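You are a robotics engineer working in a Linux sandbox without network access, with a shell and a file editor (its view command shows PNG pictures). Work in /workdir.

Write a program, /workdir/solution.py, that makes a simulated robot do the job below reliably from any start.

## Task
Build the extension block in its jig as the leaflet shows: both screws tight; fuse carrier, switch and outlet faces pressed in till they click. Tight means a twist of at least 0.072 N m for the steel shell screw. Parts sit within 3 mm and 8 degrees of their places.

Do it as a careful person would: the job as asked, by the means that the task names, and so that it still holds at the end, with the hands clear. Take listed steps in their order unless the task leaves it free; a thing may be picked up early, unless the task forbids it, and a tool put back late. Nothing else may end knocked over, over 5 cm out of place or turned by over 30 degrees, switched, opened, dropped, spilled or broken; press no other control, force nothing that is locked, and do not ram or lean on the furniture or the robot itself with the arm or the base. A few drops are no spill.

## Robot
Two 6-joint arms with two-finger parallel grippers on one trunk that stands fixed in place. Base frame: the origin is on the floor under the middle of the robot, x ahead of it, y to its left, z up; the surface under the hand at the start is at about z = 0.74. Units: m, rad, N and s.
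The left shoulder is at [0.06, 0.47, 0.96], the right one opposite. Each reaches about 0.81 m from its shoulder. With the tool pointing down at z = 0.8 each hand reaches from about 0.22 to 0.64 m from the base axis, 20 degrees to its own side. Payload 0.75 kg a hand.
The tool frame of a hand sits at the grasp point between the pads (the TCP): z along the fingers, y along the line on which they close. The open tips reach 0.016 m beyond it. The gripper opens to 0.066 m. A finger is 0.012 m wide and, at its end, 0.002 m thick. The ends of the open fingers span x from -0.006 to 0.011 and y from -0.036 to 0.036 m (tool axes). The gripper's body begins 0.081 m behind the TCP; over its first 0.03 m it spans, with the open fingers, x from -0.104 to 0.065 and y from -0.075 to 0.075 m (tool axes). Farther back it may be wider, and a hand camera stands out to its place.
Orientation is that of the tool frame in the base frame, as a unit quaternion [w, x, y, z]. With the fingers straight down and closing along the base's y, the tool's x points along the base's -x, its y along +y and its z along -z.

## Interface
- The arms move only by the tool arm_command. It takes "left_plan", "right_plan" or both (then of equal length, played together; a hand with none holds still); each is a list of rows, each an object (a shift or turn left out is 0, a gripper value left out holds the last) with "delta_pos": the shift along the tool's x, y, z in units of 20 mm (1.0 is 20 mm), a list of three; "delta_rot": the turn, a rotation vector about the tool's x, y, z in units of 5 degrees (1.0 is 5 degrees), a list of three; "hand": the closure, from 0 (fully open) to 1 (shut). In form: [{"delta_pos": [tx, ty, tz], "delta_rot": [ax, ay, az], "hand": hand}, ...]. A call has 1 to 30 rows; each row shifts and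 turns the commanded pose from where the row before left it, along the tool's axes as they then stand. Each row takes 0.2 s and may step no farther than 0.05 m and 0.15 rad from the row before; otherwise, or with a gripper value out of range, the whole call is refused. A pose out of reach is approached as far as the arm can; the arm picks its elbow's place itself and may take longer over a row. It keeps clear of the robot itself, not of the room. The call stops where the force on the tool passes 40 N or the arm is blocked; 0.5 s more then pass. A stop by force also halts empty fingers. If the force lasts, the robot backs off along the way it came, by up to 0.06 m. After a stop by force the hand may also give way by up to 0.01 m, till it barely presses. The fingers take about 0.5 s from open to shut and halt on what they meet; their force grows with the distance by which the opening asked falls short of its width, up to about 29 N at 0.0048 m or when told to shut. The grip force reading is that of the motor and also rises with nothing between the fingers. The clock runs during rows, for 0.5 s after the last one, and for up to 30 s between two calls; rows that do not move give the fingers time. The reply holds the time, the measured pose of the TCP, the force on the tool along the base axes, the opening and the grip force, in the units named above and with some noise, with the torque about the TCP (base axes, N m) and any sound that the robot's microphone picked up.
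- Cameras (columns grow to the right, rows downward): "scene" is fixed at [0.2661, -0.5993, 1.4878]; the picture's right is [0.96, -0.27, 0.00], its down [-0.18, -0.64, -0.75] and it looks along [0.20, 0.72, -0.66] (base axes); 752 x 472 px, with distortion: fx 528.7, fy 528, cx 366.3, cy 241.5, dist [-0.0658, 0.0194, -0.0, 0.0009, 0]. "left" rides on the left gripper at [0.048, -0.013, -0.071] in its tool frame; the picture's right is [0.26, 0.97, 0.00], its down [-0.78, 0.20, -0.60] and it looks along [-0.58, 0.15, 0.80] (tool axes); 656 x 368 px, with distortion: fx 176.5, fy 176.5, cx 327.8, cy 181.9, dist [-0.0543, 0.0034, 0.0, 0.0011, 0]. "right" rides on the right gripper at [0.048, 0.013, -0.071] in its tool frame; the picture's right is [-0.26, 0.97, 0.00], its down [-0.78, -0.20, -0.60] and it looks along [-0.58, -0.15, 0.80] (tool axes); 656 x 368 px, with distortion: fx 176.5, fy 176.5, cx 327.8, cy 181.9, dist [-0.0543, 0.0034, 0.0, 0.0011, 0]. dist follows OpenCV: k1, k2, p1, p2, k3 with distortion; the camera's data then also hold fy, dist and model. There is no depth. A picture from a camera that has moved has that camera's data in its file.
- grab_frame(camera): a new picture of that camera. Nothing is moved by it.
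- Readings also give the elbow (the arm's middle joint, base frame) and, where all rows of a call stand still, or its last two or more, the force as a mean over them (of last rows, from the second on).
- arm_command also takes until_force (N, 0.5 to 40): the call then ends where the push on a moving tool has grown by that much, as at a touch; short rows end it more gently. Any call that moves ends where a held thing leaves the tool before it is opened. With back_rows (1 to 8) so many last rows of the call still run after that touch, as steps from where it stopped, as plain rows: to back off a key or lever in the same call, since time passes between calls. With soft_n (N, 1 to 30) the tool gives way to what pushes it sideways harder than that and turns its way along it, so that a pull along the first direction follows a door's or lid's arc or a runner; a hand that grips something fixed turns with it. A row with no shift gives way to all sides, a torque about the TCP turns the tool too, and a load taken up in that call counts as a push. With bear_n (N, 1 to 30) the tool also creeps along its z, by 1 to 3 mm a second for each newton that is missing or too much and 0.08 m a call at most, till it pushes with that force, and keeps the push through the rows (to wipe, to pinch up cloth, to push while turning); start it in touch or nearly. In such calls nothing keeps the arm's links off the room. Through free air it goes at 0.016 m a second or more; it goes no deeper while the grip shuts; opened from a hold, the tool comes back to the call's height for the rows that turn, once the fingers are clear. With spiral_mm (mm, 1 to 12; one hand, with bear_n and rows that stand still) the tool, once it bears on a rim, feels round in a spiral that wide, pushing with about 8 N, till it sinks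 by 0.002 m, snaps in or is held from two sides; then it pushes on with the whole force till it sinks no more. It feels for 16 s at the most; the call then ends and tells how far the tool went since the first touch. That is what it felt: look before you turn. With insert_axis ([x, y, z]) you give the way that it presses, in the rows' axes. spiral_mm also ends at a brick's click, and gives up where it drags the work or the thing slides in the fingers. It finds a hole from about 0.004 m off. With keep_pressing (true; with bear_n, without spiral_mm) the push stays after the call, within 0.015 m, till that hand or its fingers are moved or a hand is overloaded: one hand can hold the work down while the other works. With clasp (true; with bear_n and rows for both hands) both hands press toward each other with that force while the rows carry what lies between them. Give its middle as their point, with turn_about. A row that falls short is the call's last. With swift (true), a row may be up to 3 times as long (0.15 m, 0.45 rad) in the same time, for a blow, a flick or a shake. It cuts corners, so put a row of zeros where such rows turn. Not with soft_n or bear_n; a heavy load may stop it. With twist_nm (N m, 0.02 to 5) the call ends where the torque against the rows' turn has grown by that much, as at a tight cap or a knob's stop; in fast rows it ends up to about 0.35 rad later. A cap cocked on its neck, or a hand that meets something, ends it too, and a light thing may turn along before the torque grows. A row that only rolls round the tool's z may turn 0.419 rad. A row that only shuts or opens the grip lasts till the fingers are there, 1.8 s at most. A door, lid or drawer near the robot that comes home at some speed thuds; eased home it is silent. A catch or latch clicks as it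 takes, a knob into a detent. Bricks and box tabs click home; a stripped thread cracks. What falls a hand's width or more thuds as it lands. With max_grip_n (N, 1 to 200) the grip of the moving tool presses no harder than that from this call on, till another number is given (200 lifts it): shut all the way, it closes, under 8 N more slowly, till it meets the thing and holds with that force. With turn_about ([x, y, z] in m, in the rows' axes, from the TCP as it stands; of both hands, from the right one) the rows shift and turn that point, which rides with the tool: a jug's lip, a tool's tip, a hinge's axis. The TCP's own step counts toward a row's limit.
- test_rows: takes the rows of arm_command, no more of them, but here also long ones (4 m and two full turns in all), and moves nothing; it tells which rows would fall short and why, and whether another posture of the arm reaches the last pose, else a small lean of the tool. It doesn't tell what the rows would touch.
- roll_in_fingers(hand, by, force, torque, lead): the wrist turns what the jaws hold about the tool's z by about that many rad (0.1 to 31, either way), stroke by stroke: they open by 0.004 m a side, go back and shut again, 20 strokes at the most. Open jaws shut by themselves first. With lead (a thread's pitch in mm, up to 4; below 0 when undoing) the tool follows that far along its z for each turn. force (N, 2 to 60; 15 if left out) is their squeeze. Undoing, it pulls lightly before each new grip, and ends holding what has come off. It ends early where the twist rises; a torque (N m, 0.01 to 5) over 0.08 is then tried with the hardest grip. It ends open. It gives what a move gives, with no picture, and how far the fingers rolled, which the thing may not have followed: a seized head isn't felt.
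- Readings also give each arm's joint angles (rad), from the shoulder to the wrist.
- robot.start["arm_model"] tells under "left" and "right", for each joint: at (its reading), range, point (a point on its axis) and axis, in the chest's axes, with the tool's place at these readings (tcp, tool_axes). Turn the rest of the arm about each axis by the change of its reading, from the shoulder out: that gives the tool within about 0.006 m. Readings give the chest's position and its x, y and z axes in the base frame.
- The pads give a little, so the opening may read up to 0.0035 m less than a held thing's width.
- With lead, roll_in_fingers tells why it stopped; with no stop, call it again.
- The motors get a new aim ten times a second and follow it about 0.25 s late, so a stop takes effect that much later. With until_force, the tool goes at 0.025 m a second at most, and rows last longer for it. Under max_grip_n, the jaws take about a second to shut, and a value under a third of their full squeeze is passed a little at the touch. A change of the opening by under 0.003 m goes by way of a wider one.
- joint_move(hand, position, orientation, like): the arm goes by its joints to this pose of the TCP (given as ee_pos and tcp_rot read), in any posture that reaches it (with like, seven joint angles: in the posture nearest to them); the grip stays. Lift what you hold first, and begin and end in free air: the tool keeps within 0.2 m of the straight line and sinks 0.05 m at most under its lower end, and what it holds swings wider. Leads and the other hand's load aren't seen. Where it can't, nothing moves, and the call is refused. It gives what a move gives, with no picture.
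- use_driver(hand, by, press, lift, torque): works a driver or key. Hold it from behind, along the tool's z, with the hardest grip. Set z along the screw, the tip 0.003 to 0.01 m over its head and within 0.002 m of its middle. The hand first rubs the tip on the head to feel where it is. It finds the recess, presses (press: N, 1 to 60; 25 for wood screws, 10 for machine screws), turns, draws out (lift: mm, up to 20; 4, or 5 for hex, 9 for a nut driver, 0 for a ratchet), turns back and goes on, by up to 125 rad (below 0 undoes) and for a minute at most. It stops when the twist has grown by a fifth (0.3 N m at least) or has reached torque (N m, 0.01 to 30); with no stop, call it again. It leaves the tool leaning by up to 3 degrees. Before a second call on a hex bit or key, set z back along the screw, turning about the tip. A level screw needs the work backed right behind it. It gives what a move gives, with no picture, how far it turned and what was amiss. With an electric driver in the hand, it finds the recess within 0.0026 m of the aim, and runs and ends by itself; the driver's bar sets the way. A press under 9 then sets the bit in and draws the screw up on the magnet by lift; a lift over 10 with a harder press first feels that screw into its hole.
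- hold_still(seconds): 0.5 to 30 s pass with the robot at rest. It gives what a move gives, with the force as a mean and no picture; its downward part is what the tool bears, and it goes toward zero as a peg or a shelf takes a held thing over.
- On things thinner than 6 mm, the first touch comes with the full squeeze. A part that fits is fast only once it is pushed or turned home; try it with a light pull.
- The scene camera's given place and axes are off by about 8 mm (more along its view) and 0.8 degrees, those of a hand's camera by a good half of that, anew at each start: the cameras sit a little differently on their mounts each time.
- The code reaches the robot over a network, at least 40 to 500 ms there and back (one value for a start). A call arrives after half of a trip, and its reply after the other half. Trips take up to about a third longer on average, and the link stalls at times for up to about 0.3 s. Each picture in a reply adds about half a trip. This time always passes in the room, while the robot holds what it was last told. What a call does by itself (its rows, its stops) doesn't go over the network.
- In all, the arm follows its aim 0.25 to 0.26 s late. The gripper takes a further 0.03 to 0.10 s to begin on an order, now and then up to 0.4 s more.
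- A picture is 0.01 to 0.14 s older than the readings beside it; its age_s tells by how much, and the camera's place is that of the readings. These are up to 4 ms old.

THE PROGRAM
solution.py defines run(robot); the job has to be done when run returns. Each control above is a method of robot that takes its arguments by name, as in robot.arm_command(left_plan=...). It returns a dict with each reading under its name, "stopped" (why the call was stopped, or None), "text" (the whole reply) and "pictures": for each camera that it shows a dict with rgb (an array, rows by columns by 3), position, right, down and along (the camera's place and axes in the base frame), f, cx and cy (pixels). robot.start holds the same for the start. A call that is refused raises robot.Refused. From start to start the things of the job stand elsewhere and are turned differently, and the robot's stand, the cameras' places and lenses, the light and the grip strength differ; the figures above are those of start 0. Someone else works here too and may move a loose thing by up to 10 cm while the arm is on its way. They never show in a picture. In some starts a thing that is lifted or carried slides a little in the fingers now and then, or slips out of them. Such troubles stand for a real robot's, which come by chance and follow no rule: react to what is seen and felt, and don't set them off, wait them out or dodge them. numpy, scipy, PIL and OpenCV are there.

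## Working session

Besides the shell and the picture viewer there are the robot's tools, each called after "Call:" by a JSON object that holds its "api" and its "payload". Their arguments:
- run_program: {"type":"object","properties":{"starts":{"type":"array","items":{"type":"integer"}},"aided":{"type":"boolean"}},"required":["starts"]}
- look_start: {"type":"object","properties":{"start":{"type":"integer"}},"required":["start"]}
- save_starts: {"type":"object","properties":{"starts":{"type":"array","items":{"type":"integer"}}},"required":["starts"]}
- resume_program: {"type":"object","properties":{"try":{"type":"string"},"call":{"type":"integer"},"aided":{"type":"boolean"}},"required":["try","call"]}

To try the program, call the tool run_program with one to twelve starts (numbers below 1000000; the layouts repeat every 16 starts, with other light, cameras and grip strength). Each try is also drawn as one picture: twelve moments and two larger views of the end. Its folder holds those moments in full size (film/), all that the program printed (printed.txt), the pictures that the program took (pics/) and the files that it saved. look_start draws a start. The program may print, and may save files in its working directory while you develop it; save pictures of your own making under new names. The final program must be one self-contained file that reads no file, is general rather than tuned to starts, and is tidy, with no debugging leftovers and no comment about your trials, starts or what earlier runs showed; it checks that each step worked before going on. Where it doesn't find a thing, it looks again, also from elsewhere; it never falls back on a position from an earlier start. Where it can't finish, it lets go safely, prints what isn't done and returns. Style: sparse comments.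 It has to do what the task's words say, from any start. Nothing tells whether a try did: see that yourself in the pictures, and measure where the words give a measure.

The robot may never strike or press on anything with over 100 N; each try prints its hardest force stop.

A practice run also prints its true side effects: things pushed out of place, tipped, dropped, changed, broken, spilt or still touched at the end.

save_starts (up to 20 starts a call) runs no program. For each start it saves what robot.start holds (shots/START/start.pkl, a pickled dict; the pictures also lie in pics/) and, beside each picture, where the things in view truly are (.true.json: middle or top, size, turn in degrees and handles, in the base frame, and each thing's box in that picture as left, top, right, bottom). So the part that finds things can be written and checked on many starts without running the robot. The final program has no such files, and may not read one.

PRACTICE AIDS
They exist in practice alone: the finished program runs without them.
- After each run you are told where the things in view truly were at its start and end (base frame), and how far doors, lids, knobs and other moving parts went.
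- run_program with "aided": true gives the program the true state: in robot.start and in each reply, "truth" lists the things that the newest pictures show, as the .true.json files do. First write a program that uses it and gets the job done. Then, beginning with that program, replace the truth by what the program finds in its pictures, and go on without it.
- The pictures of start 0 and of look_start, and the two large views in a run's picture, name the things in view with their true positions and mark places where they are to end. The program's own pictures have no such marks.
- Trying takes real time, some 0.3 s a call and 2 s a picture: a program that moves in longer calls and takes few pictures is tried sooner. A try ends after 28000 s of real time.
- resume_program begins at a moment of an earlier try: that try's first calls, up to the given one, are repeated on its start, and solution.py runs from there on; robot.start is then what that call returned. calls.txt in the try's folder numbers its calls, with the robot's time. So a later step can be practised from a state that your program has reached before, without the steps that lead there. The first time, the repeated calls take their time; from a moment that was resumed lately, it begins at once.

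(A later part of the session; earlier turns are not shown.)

View /workdir/v/s0.png

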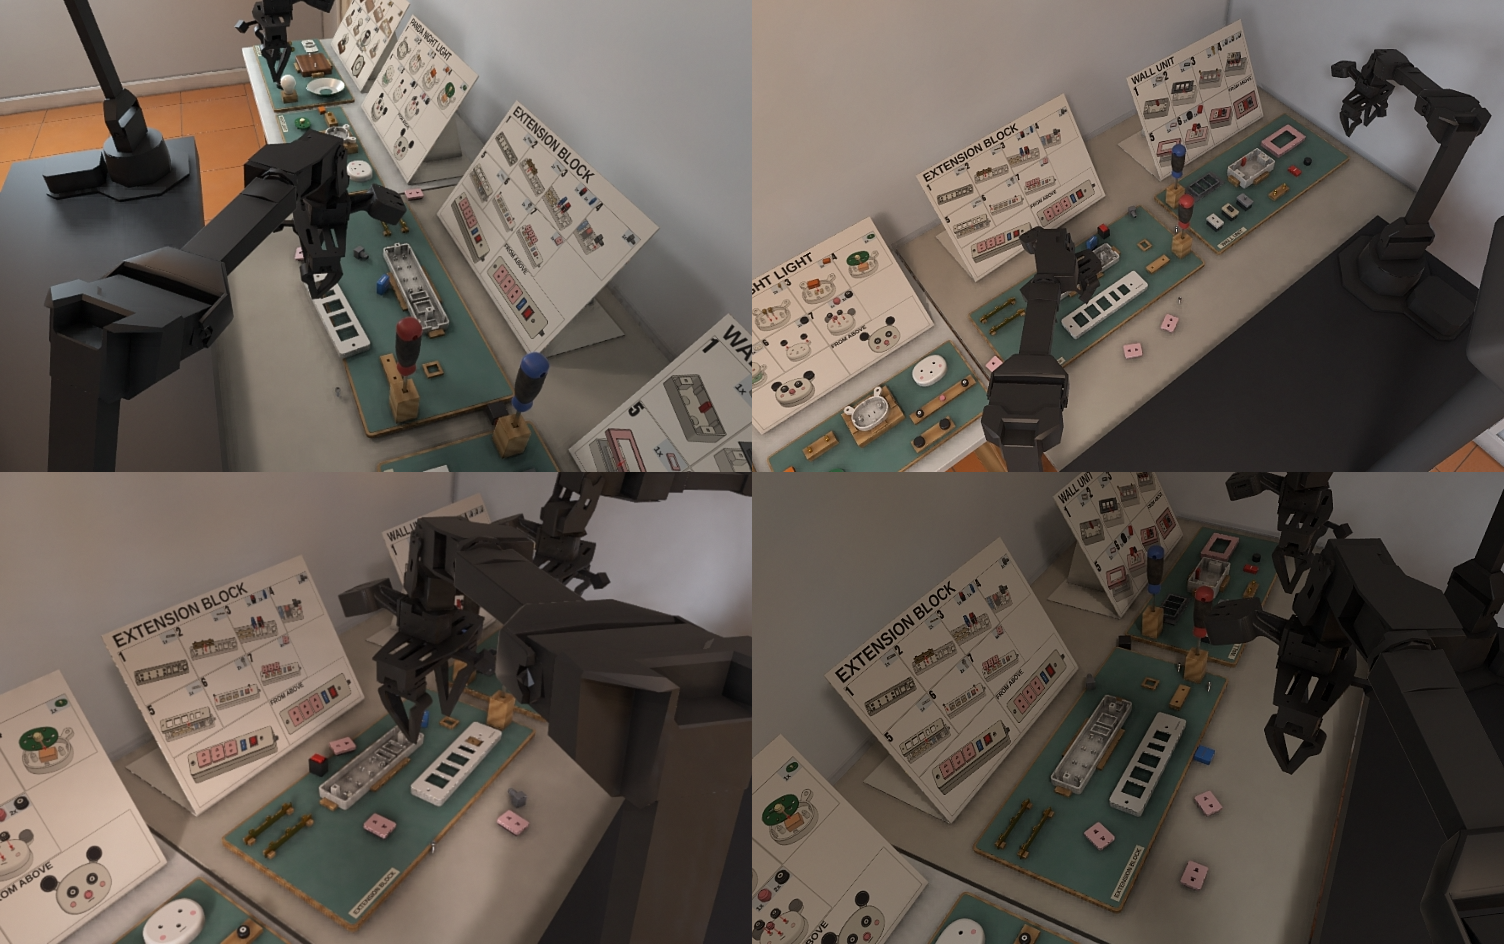

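View /workdir/v/s1.png

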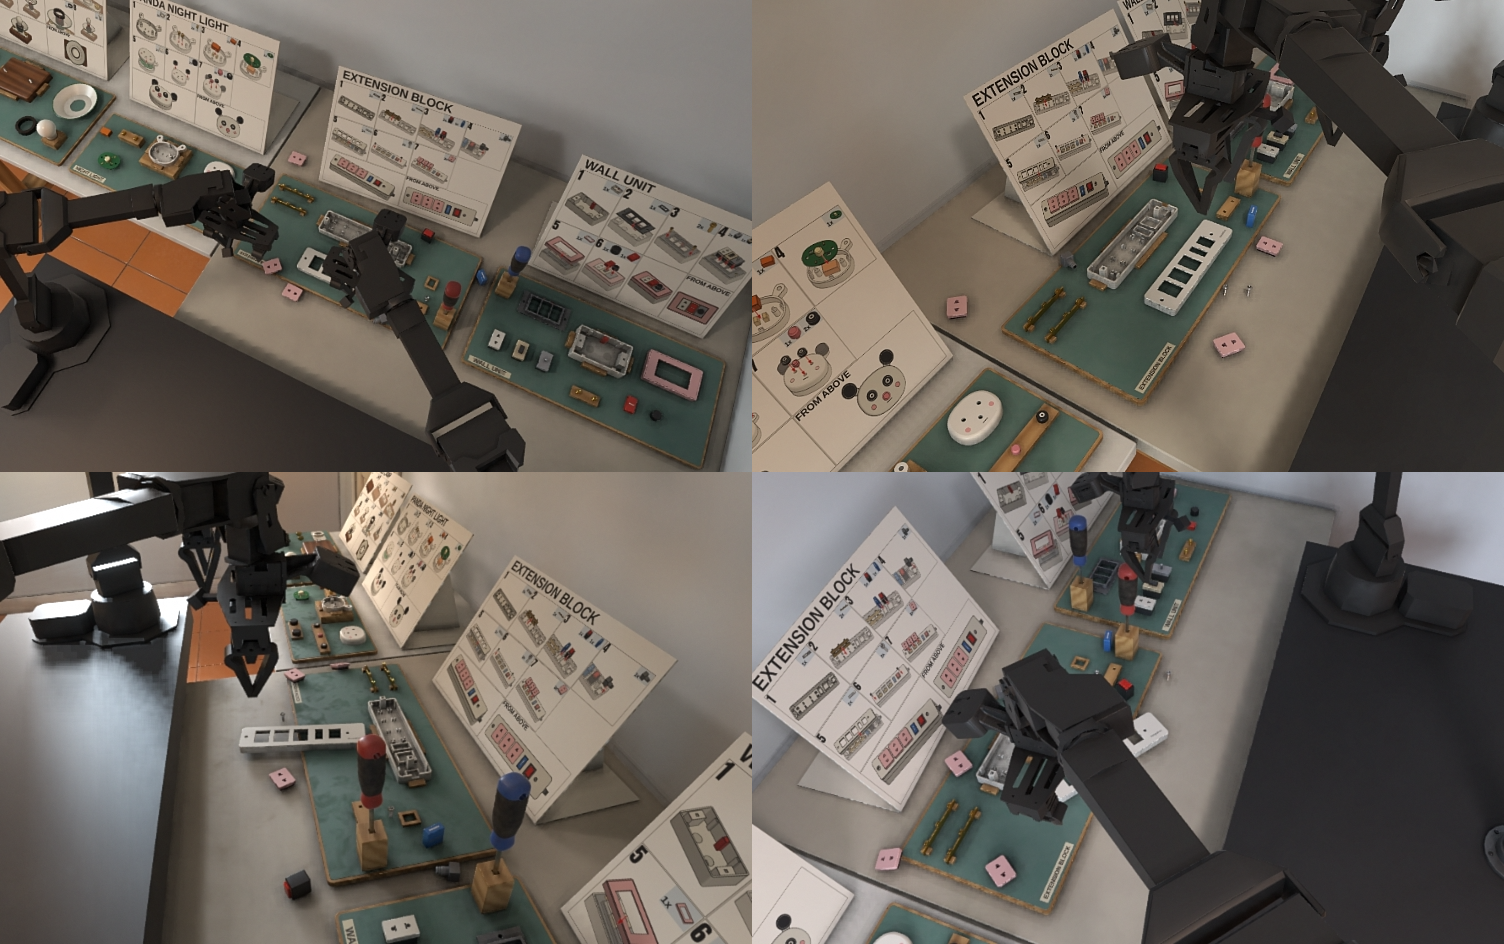

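View /workdir/v/s2.png

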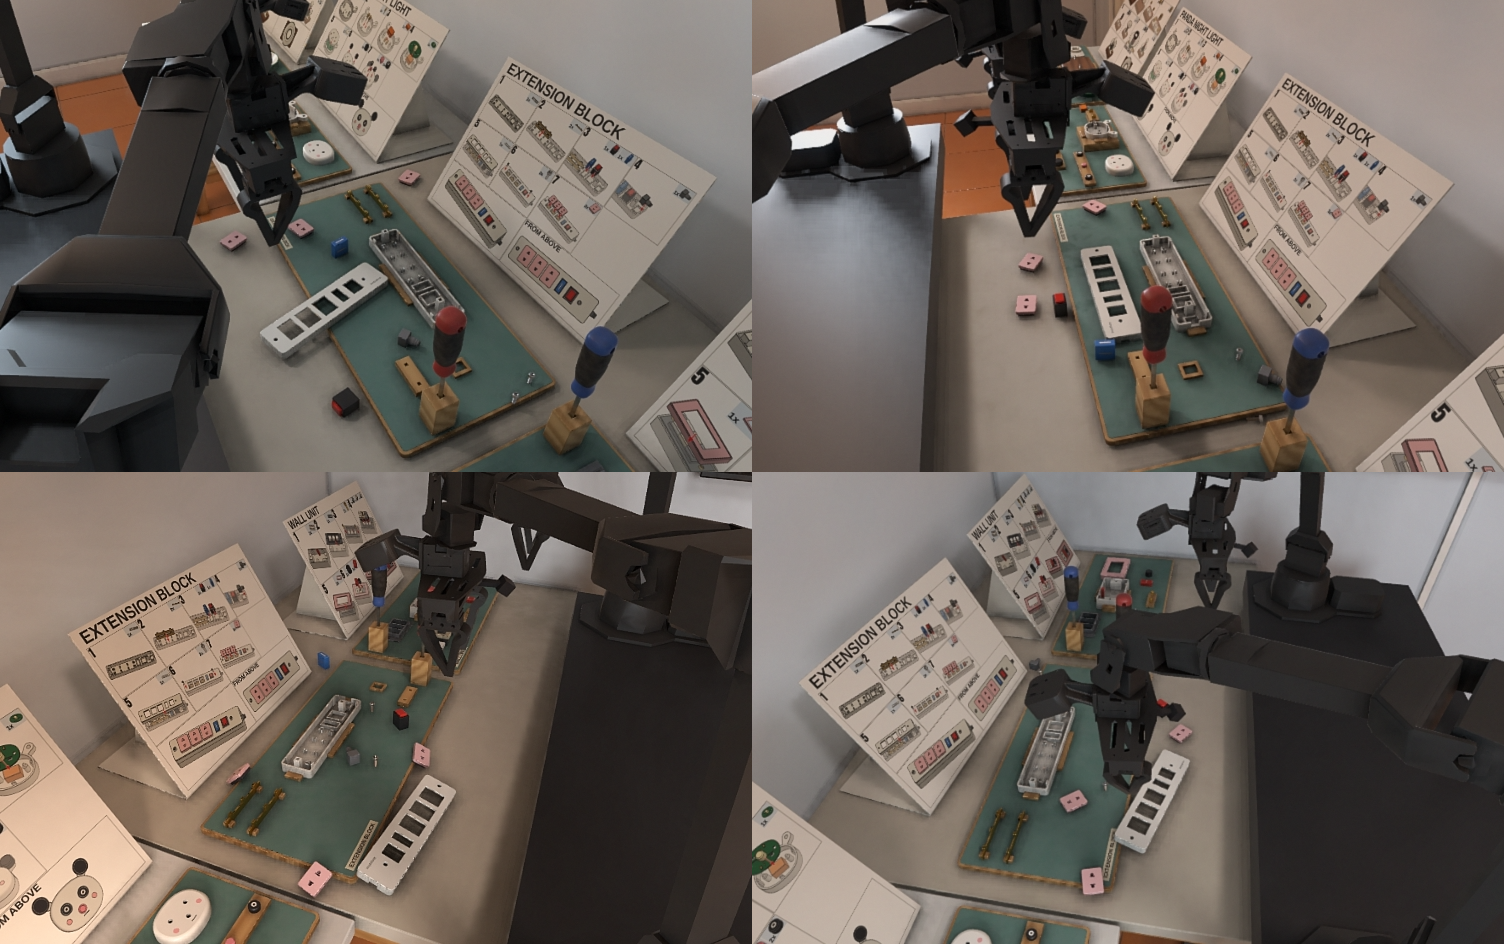

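View /workdir/v/s3.png

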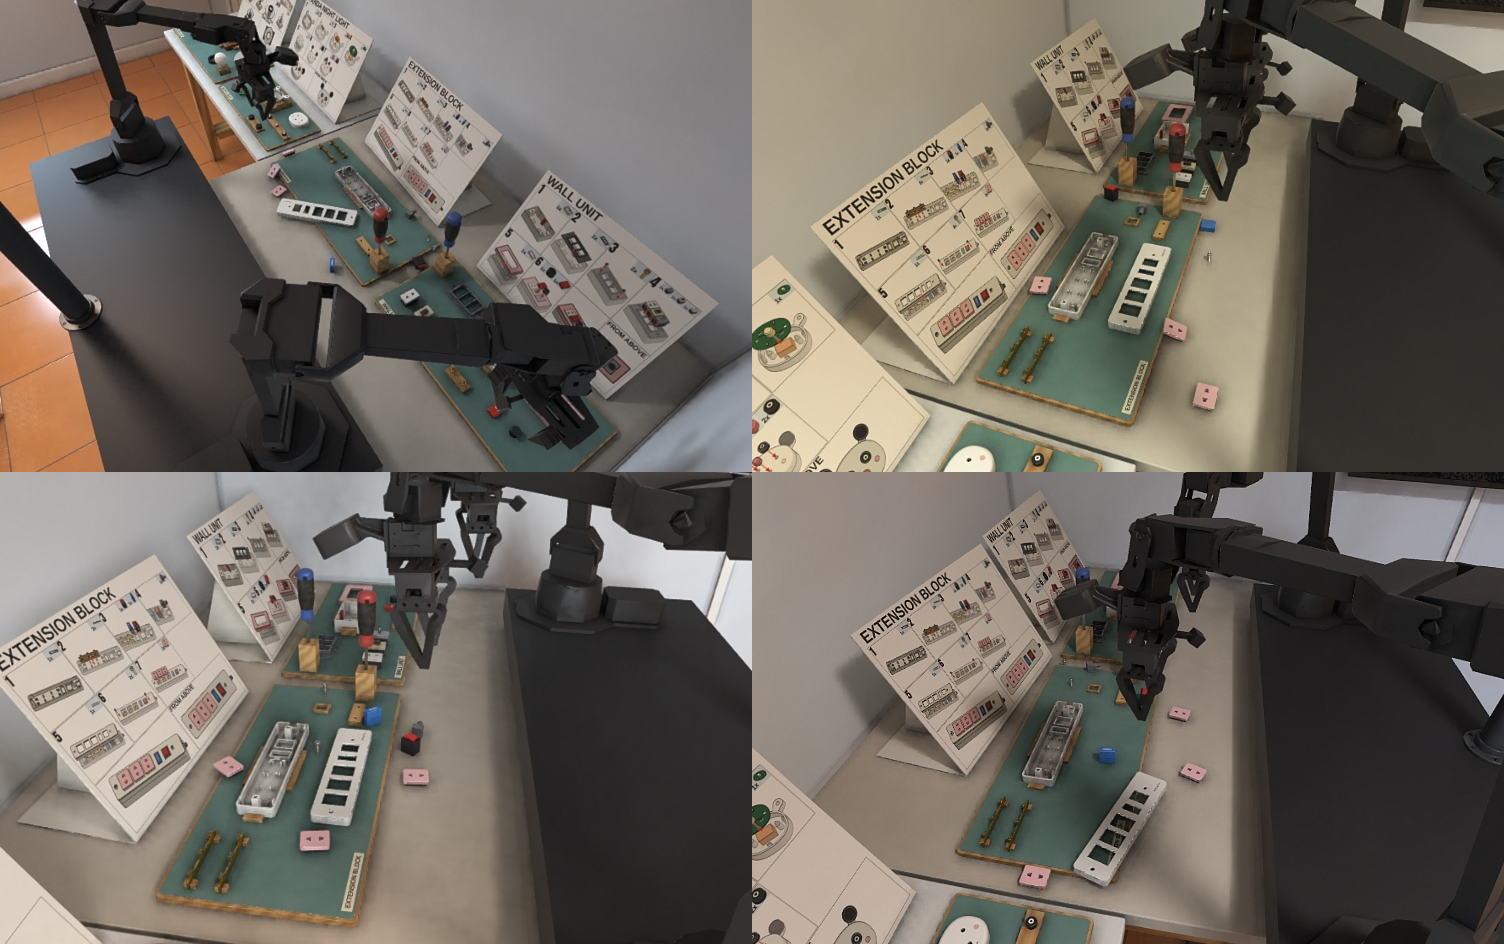

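Call:
{"api": "look_start", "payload": {"start": 1}}

```text
time: 0.0
left_ee_pos: [0.376, 0.1816, 0.9818]
left_tcp_rot: [-0.009, 0.002, 1.0, 0.006]
left_ft_force: [-0.3, -0.2, -1.2]
left_torque: [-0.03, -0.03, -0.04]
left_gripper_width: 0.0658
left_grip_force: 0.1
left_joint angles: [0.738, 0.267, 0.0, 1.478, 0.003, 1.417, 0.733]
left_elbow: [0.1635, 0.3797, 1.2325]
right_ee_pos: [0.3496, -0.6858, 0.9584]
right_tcp_rot: [-0.01, 0.001, 1.0, 0.008]
right_ft_force: [-0.5, -0.5, 0.8]
right_torque: [-0.01, 0.03, 0.04]
right_gripper_width: 0.0661
right_grip_force: 0.0
right_joint angles: [-0.641, 0.077, 0.0, 1.82, 0.0, 1.271, -0.639]
right_elbow: [0.127, -0.5171, 1.2552]
chest position: [-0.0, 0.0001, 0.9601]
chest axes: [[1.0, 0.0, 0.0], [0.0, 1.0, 0.0], [0.0, 0.0, 1.0]]
pictures: runs/002_start1/pics/000_scene.png, runs/002_start1/pics/000_right.png, runs/002_start1/pics/000_left.png
```

View /workdir/runs/002_start1/pics/000_scene.png

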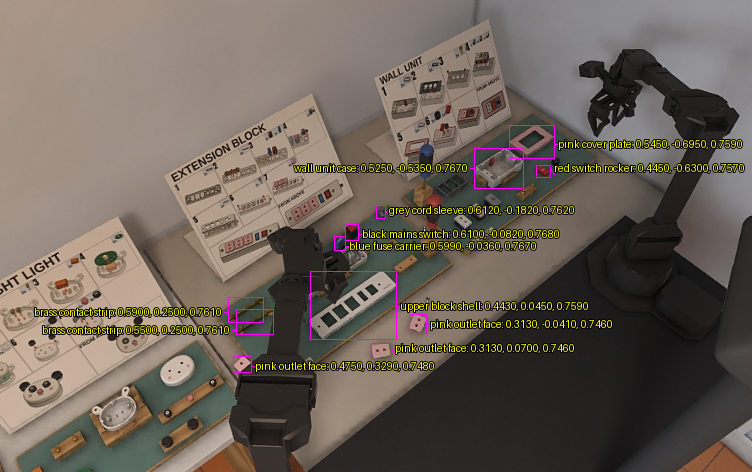

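```bash
cd /workdir; python3 -c "
from PIL import Image
im=Image.open('shots/2/pics/000_scene.png').crop((90,70,400,350)); im.resize((1550,1400),Image.LANCZOS).save('v/a.png')
"
```

```text
(no output)
```

View /workdir/v/a.png

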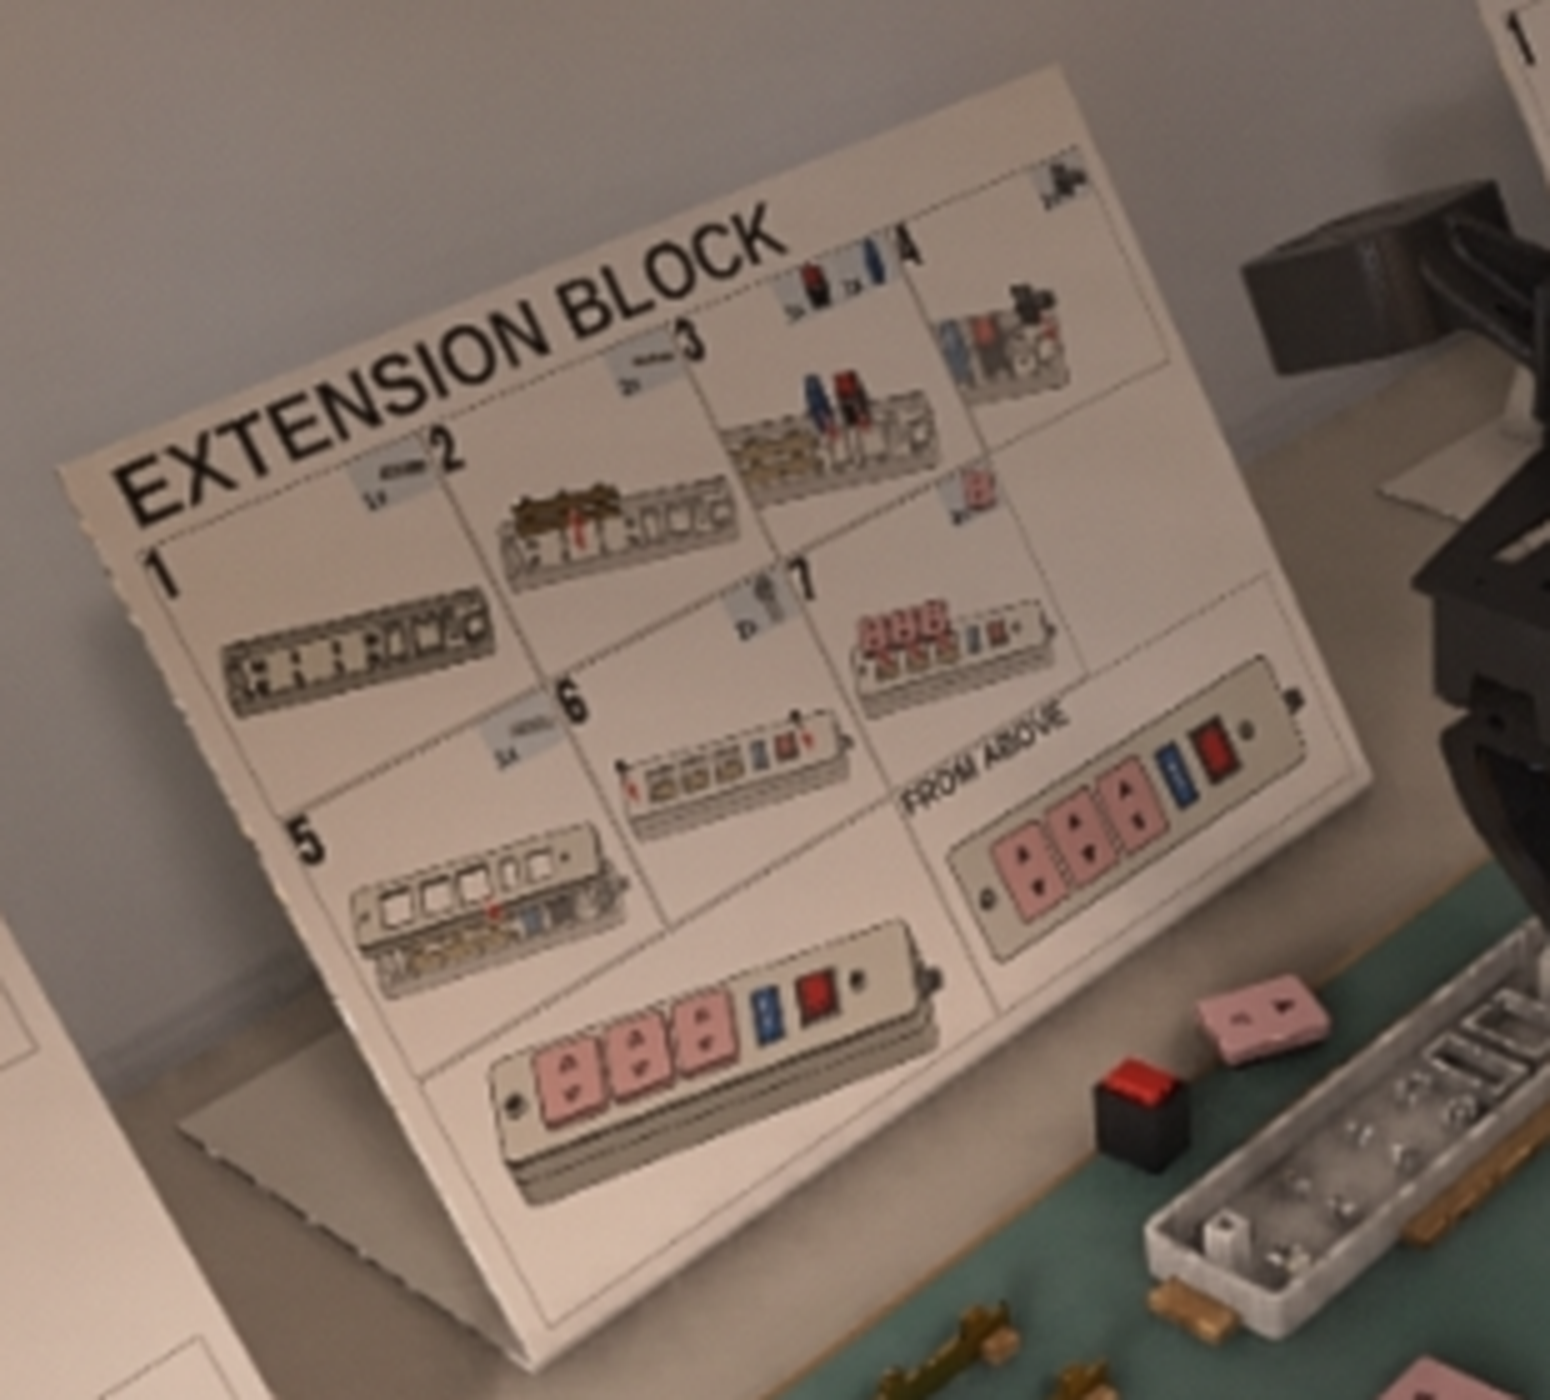

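```bash
cd /workdir; cat > solution.py <<'EOF'
import numpy as np, time, os, pickle, sys
from scipy.spatial.transform import Rotation as Rot
def R_of(q): return Rot.from_quat([q[1],q[2],q[3],q[0]]).as_matrix()
def show(r):
    print({k:v for k,v in r.items() if k not in ('pictures','text','truth','arm_model')}, list(r.get('pictures',{}).keys()))
def run(robot):
    print(os.getcwd(), os.listdir('.'), os.cpu_count(), sys.version)
    print([a for a in dir(robot) if not a.startswith('_')])
    print(robot.start.get('truth'))
    t=time.time()
    r=robot.arm_command(right_plan=[{"delta_pos":[0,0,0]}]); print(time.time()-t); print(r['text']); show(r)
    for i in range(3):
        t=time.time()
        r=robot.arm_command(right_plan=[{"delta_pos":[0,0,0]}]); print(time.time()-t, r['time'], r['right_ee_pos'], r['right_tcp_rot'])
    for i in range(6):
        t=time.time()
        r=robot.arm_command(right_plan=[{"delta_pos":[-0.05,0,0]}]); print(time.time()-t, r['time'],r['right_ee_pos'], r['right_tcp_rot'],r['right_ft_force'])
    for i in range(6):
        t=time.time()
        r=robot.arm_command(right_plan=[{"delta_pos":[0.05,0,0]}]); print(time.time()-t, r['time'],r['right_ee_pos'], r['right_tcp_rot'],r['right_ft_force'])
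    t=time.time()
    r=robot.arm_command(right_plan=[{"delta_pos":[-0.2,0,0]}]*25); print(time.time()-t, r['time'],r['right_ee_pos'], r['right_tcp_rot'],r['right_ft_force'])
    t=time.time()
    r=robot.grab_frame(camera='right'); print(time.time()-t); print(r['text']); show(r); print(r.get('truth'))
    t=time.time()
    r=robot.hold_still(seconds=5); print(time.time()-t); print(r['text']); show(r)
    t=time.time()
    r=robot.grab_frame(camera='scene'); print(time.time()-t)
    t=time.time()
    r=robot.test_rows(right_plan=[{"delta_pos":[-10,0,0]},{"delta_pos":[-10,0,0]}]); print(time.time()-t); print(r)
    t=time.time()
    a=np.random.rand(500,500); np.linalg.svd(a); print('svd',time.time()-t)
EOF
python3 -c "
import numpy as np,time
t=time.time();a=np.random.rand(500,500); np.linalg.svd(a); print('svd',time.time()-t)"
```

```text
svd 0.3265101909637451
```

Call:
{"api": "run_program", "payload": {"starts": [0], "aided": true}}

```text
start 0: the program ran to its end; ended at 27 s after 21 calls; force stops 0; side effects: none; picture: runs/003_start0/film.png
truly, at the start (base frame, m): grey cord sleeve middle [0.478, 0.155, 0.762], turned -61.0 degrees; upper block shell middle [0.389, 0.036, 0.759], turned 98.0 degrees; brass contact strip middle [0.59, 0.25, 0.761], turned -90.0 degrees; brass contact strip middle [0.55, 0.25, 0.761], turned -90.0 degrees; blue fuse carrier middle [0.492, 0.057, 0.767], turned 131.0 degrees; black mains switch middle [0.586, -0.243, 0.75], turned -3.0 degrees; steel shell screw middle [0.356, -0.136, 0.75], turned 16.0 degrees; steel shell screw middle [0.485, -0.123, 0.762], turned -52.0 degrees; pink outlet face middle [0.429, 0.324, 0.752], turned 103.0 degrees; pink outlet face middle [0.369, 0.198,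 0.753], turned 68.0 degrees; pink outlet face middle [0.657, 0.337, 0.746], turned -93.0 degrees; cross screwdriver middle [0.444, -0.192, 0.858], turned 92.0 degrees; extension block work board middle [0.505, 0.045, 0.775], turned -90.0 degrees; lower block shell middle [0.55, 0.045, 0.765], turned -90.0 degrees; cross screwdriver middle [0.574, -0.289, 0.858], turned 92.0 degrees; white socket module middle [0.45, -0.32, 0.765], turned -90.0 degrees
truly, at the end (base frame, m): grey cord sleeve middle [0.478, 0.155, 0.762], turned -61.0 degrees; upper block shell middle [0.389, 0.036, 0.759], turned 98.0 degrees; brass contact strip middle [0.59, 0.25, 0.761], turned -90.0 degrees; brass contact strip middle [0.55, 0.25, 0.761], turned -90.0 degrees; blue fuse carrier middle [0.492, 0.057, 0.767], turned 131.0 degrees; black mains switch middle [0.586, -0.243, 0.75], turned -3.0 degrees; steel shell screw middle [0.356, -0.136, 0.75], turned 16.0 degrees; steel shell screw middle [0.485, -0.123, 0.762], turned -52.0 degrees; pink outlet face middle [0.429, 0.324, 0.752], turned 103.0 degrees; pink outlet face middle [0.369, 0.198, 0.753], turned 68.0 degrees; pink outlet face middle [0.657, 0.337, 0.746], turned -93.0 degrees; cross screwdriver middle [0.444, -0.192, 0.858], turned 92.0 degrees; extension block work board middle [0.505, 0.045, 0.775], turned -90.0 degrees; lower block shell middle [0.55, 0.045, 0.765], turned -90.0 degrees; cross screwdriver middle [0.574, -0.289, 0.858], turned 92.0 degrees; white socket module middle [0.45, -0.32, 0.765], turned -90.0 degrees
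: 'grey cord sleeve', 'centre': [0.478, 0.155, 0.762], 'size': [0.031, 0.018, 0.02], 'yaw': -61.0, 'tilt': 0, 'foot_top_z': [0.752, 0.772]}, {'name': 'upper block shell', 'centre': [0.389, 0.036, 0.759], 'size': [0.22, 0.056, 0.014], 'yaw': 98.0, 'tilt': 0, 'foot_top_z': [0.752, 0.766]}, {'name': 'brass contact strip', 'centre': [0.59, 0.25, 0.761], 'size': [0.096, 0.004, 0.019], 'yaw': -90.0, 'tilt': 0, 'foot_top_z': [0.752, 0.771]}, {'name': 'brass contact strip', 'centre': [0.55, 0.25, 0.761], 'size': [0.096, 0.004, 0.019], 'yaw': -90.0, 'tilt': 0, 'foot_top_z': [0.752, 0.771]}, {'name': 'blue fuse carrier', 'centre': [0.492, 0.057, 0.767], 'size': [0.012, 0.028, 0.03], 'yaw': 131.0, 'tilt': 0, 'foot_top_z': [0.752, 0.782]}, {'name': 'black mains switch', 'centre': [0.586, -0.243, 0.75], 'size': [0.02, 0.026, 0.032], 'yaw': -3.0, 'tilt': 90, 'foot_top_z': [0.74, 0.76]}, {'name': 'steel shell screw', 'centre': [0.356, -0.136, 0.75], 'size': [0.009, 0.009, 0.02], 'yaw': 16.0, 'tilt': 0, 'foot_top_z': [0.74, 0.76]}, {'name': 'steel shell screw', 'centre': [0.485, -0.123, 0.762], 'size': [0.009, 0.009, 0.02], 'yaw': -52.0, 'tilt': 0, 'foot_top_z': [0.752, 0.772]}, {'name': 'pink outlet face', 'centre': [0.429, 0.324, 0.752], 'size': [0.031, 0.039, 0.012], 'yaw': 103.0, 'tilt': 44, 'foot_top_z': [0.737, 0.767]}, {'name': 'pink outlet face', 'centre': [0.369, 0.198, 0.753], 'size': [0.031, 0.039, 0.012], 'yaw': 68.0, 'tilt': 23, 'foot_top_z': [0.738, 0.768]}, {'name': 'pink outlet face', 'centre': [0.657, 0.337, 0.746], 'size': [0.031, 0.039, 0.012], 'yaw': -93.0, 'tilt': 0, 'foot_top_z': [0.74, 0.752]}, {'name': 'cross screwdriver', 'centre': [0.444, -0.192, 0.858], 'size': [0.204, 0.034, 0.031], 'yaw': 92.0, 'tilt': 88, 'foot_top_z': [0.756, 0.961], 'handles': [[0.444, -0.195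, 0.915]]}, {'name': 'extension block work board', 'centre': [0.505, 0.045, 0.775], 'size': [0.536, 0.25, 0.07], 'yaw': -90.0, 'tilt': 0, 'foot_top_z': [0.74, 0.81]}, {'name': 'lower block shell', 'centre': [0.55, 0.045, 0.765], 'size': [0.22, 0.056, 0.027], 'yaw': -90.0, 'tilt': 0, 'foot_top_z': [0.752, 0.779]}, {'name': 'cross screwdriver', 'centre': [0.574, -0.289, 0.858], 'size': [0.204, 0.034, 0.031], 'yaw': 92.0, 'tilt': 88, 'foot_top_z': [0.756, 0.961], 'handles': [[0.574, -0.292, 0.915]]}, {'name': 'white socket module', 'centre': [0.45, -0.32, 0.765], 'size': [0.024, 0.039, 0.026], 'yaw': -90.0, 'tilt': 0, 'foot_top_z': [0.752, 0.778]}], 'pictures': {}}
svd 0.21434497833251953
```

```bash
cd /workdir; ls -R runs/003_start0; cut -c1-700 runs/003_start0/printed.txt; cat runs/003_start0/calls.txt | cut -c1-200
```

```text
runs/003_start0:
calls.txt
film
film.png
pics
printed.txt
solution.py

runs/003_start0/film:
00_0s.png
01_6s.png
02_6s.png
03_11s.png
04_11s.png
05_20s.png
06_20s.png
07_26s.png
08_26s.png
09_26s.png
10_26s.png
11_27s.png

runs/003_start0/pics:
000_left.json
000_left.png
000_right.json
000_right.png
000_scene.json
000_scene.png
021_right.json
021_right.png
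024_scene.json
024_scene.png
/workdir/runs/003_start0 ['.link', 'solution.py', 'printed.txt', 'pics'] 2 3.13.15 (main, Aug  5 2026, 12:25:43) [GCC 15.3.0]
['Refused', 'start']
[{'name': 'grey cord sleeve', 'centre': [0.478, 0.155, 0.762], 'size': [0.031, 0.018, 0.02], 'yaw': -61.0, 'tilt': 0, 'foot_top_z': [0.752, 0.772]}, {'name': 'upper block shell', 'centre': [0.389, 0.036, 0.759], 'size': [0.22, 0.056, 0.014], 'yaw': 98.0, 'tilt': 0, 'foot_top_z': [0.752, 0.766]}, {'name': 'brass contact strip', 'centre': [0.59, 0.25, 0.761], 'size': [0.096, 0.004, 0.019], 'yaw': -90.0, 'tilt': 0, 'foot_top_z': [0.752, 0.771]}, {'name': 'brass contact strip', 'centre': [0.55, 0.25, 0.761], 'size': [0.096, 0.004, 0.019], 'yaw': -90.0, 'tilt': 0, 'foot_top_z': [0.752, 0.771]}, {'name': 'blue fuse carrier', 'centre': [0.492, 0.057, 0.767], 'size': [0.012, 0.028, 0.03], 'yaw': 131
0.8762915134429932
time: 0.9
left_ee_pos: [0.3678, 0.3598, 1.087]
left_tcp_rot: [-0.009, -0.001, 1.0, 0.003]
left_ft_force: [-2.4, 0.3, -1.3]
left_mean force: [-2.25, 0.88, -1.76]
left_torque: [-0.09, -0.09, -0.02]
left_gripper_width: 0.0659
left_grip_force: 0.1
left_joint angles: [0.344, -0.091, 0.0, 1.587, 0.0, 1.667, 0.346]
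left_elbow: [0.0922, 0.4591, 1.2641]
right_ee_pos: [0.3463, -0.0635, 0.9575]
right_tcp_rot: [-0.006, -0.003, 1.0, -0.009]
right_ft_force: [2.8, 2.4, 2.0]
right_mean force: [1.77, 2.33, 1.12]
right_torque: [-0.04, 0.03, -0.06]
right_gripper_width: 0.0663
right_grip_force: 0.0
right_joint angles: [0.958, 0.531, 0.0, 1.145, 0.0, 1.489, 0.951]
right_elbow: [0.1787, -0.304, 1.1876]
right joints allow a turn about the tool's z of: [2.094, -4.014]
chest position: [-0.0001, 0.0001, 0.9598]
chest axes: [[1.0, 0.0, 0.0], [0.0, 1.0, 0.0], [0.0, 0.0, 1.0]]
{'stopped': None, 'time': 0.9, 'left_ee_pos': [0.3678, 0.3598, 1.087], 'left_tcp_rot': [-0.009, -0.001, 1.0, 0.003], 'left_ft_force': [-2.4, 0.3, -1.3], 'left_mean force': [-2.25, 0.88, -1.76], 'left_torque': [-0.09, -0.09, -0.02], 'left_gripper_width': 0.0659, 'left_grip_force': 0.1, 'left_joint angles': [0.344, -0.091, 0.0, 1.587, 0.0, 1.667, 0.346], 'left_elbow': [0.0922, 0.4591, 1.2641], 'right_ee_pos': [0.3463, -0.0635, 0.9575], 'right_tcp_rot': [-0.006, -0.003, 1.0, -0.009], 'right_ft_force': [2.8, 2.4, 2.0], 'right_mean force': [1.77, 2.33, 1.12], 'right_torque': [-0.04, 0.03, -0.06], 'right_gripper_width': 0.0663, 'right_grip_force': 0.0, 'right_joint angles': [0.958, 0.531, 0.0, 1.1
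0.7944777011871338 1.8 [0.3463, -0.0635, 0.9574] [-0.006, -0.003, 1.0, -0.009]
0.8485453128814697 2.7 [0.3462, -0.0635, 0.9574] [-0.006, -0.003, 1.0, -0.009]
0.8269691467285156 3.6 [0.3462, -0.0636, 0.9573] [-0.006, -0.003, 1.0, -0.009]
0.8491256237030029 4.5 [0.346, -0.0639, 0.9573] [-0.007, -0.003, 1.0, -0.01] [-2.9, -4.6, -1.9]
0.7631528377532959 5.4 [0.3461, -0.0639, 0.9574] [-0.007, -0.003, 1.0, -0.01] [-6.4, -7.3, -2.6]
1.5821545124053955 6.3 [0.3458, -0.0644, 0.9576] [-0.008, -0.003, 1.0, -0.01] [-6.7, -9.7, -3.2]
0.7805280685424805 7.2 [0.3459, -0.0643, 0.9577] [-0.008, -0.003, 1.0, -0.01] [-5.9, -8.1, -2.9]
0.7679510116577148 8.1 [0.3466, -0.0635, 0.959] [-0.007, -0.004, 1.0, -0.01] [-8.0, -9.1, -2.9]
0.7444615364074707 9.0 [0.3481, -0.0643, 0.9592] [-0.007, -0.004, 1.0, -0.01] [-8.9, -10.4, -2.9]
0.7262537479400635 9.9 [0.3483, -0.0642, 0.9593] [-0.007, -0.004, 1.0, -0.01] [-4.8, -6.3, -2.0]
0.7550575733184814 10.8 [0.3484, -0.0642, 0.9593] [-0.007, -0.004, 1.0, -0.01] [-3.7, -5.2, -0.5]
1.593585729598999 11.7 [0.3486, -0.0637, 0.9592] [-0.006, -0.004, 1.0, -0.008] [1.8, 2.3, 1.0]
0.7262909412384033 12.6 [0.3487, -0.0635, 0.9589] [-0.005, -0.004, 1.0, -0.008] [5.6, 6.6, 3.0]
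0.7310810089111328 13.5 [0.3488, -0.0634, 0.9583] [-0.005, -0.004, 1.0, -0.008] [5.3, 7.5, 2.5]
0.8593618869781494 14.4 [0.3484, -0.0639, 0.9573] [-0.006, -0.004, 1.0, -0.008] [5.7, 6.4, 2.5]
4.163967132568359 20.1 [0.4423, -0.0623, 0.9571] [-0.008, -0.003, 1.0, -0.009] [-15.1, -15.0, -4.1]
2.8045551776885986
taken
{'stopped': None, 'taken': ''} ['right']
[{'name': 'grey cord sleeve', 'centre': [0.478, 0.155, 0.762], 'size': [0.031, 0.018, 0.02], 'yaw': -61.0, 'tilt': 0, 'foot_top_z': [0.752, 0.772]}, {'name': 'upper block shell', 'centre': [0.389, 0.036, 0.759], 'size': [0.22, 0.056, 0.014], 'yaw': 98.0, 'tilt': 0, 'foot_top_z': [0.752, 0.766]}, {'name': 'brass contact strip', 'centre': [0.59, 0.25, 0.761], 'size': [0.096, 0.004, 0.019], 'yaw': -90.0, 'tilt': 0, 'foot_top_z': [0.752, 0.771]}, {'name': 'brass contact strip', 'centre': [0.55, 0.25, 0.761], 'size': [0.096, 0.004, 0.019], 'yaw': -90.0, 'tilt': 0, 'foot_top_z': [0.752, 0.771]}, {'name': 'blue fuse carrier', 'centre': [0.492, 0.057, 0.767], 'size': [0.012, 0.028, 0.03], 'yaw': 131
3.2081830501556396
time: 26.2
left_ee_pos: [0.3682, 0.3597, 1.0873]
left_tcp_rot: [-0.009, -0.001, 1.0, 0.003]
left_ft_force: [-1.2, -0.1, -0.2]
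left_mean force: [-0.9, 0.39, -0.41]
left_torque: [-0.04, 0.03, -0.04]
left_gripper_width: 0.0659
left_grip_force: 0.0
left_joint angles: [0.344, -0.091, 0.0, 1.585, -0.002, 1.667, 0.346]
left_elbow: [0.0922, 0.4591, 1.2641]
right_ee_pos: [0.443, -0.0625, 0.9573]
right_tcp_rot: [-0.008, -0.003, 1.0, -0.008]
right_ft_force: [-10.7, -11.1, -3.0]
right_mean force: [-12.36, -12.34, -3.7]
right_torque: [0.03, -0.03, -0.1]
right_gripper_width: 0.0663
right_grip_force: 0.0
right_joint angles: [0.817, 0.873, 0.0, 0.531, 0.0, 1.761, 0.81]
right_elbow: [0.2424, -0.2754, 1.1065]
chest position: [-0.0001, 0.0001, 0.9598]
chest axes: [[1.0, 0.0, 0.0], [0.0, 1.0, 0.0], [0.0, 0.0, 1.0]]
{'stopped': None, 'time': 26.2, 'left_ee_pos': [0.3682, 0.3597, 1.0873], 'left_tcp_rot': [-0.009, -0.001, 1.0, 0.003], 'left_ft_force': [-1.2, -0.1, -0.2], 'left_mean force': [-0.9, 0.39, -0.41], 'left_torque': [-0.04, 0.03, -0.04], 'left_gripper_width': 0.0659, 'left_grip_force': 0.0, 'left_joint angles': [0.344, -0.091, 0.0, 1.585, -0.002, 1.667, 0.346], 'left_elbow': [0.0922, 0.4591, 1.2641], 'right_ee_pos': [0.443, -0.0625, 0.9573], 'right_tcp_rot': [-0.008, -0.003, 1.0, -0.008], 'right_ft_force': [-10.7, -11.1, -3.0], 'right_mean force': [-12.36, -12.34, -3.7], 'right_torque': [0.03, -0.03, -0.1], 'right_gripper_width': 0.0663, 'right_grip_force': 0.0, 'right_joint angles': [0.817, 0.87
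2.7992281913757324
0.49196410179138184
{'stopped': None, 'text': 'right hand would fall short: row 1, 2 (row 1: the arm is stretched; short by 0.189 m and 0.0 rad; no clear posture reaches the last pose from here)', 'right hand would fall short': 'row 1, 2 (row 1: the arm is stretched; short by 0.189 m and 0.0 rad; no clear posture reaches the last pose from here)', 'truth': [{'name': 'grey cord sleeve', 'centre': [0.478, 0.155, 0.762], 'size': [0.031, 0.018, 0.02], 'yaw': -61.0, 'tilt': 0, 'foot_top_z': [0.752, 0.772]}, {'name': 'upper block shell', 'centre': [0.389, 0.036, 0.759], 'size': [0.22, 0.056, 0.014], 'yaw': 98.0, 'tilt': 0, 'foot_top_z': [0.752, 0.766]}, {'name': 'brass contact strip', 'centre': [0.59, 0.25, 0.761], '
svd 0.21434497833251953
1 0.9 s arm_command
2 1.8 s arm_command
3 2.7 s arm_command
4 3.6 s arm_command
5 4.5 s arm_command
6 5.4 s arm_command
7 6.3 s arm_command
8 7.2 s arm_command
9 8.1 s arm_command
10 9.0 s arm_command
11 9.9 s arm_command
12 10.8 s arm_command
13 11.7 s arm_command
14 12.6 s arm_command
15 13.5 s arm_command
16 14.4 s arm_command
17 20.1 s arm_command
18 20.4 s grab_frame
19 26.2 s hold_still
20 26.4 s grab_frame
21 26.7 s test_rows
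```

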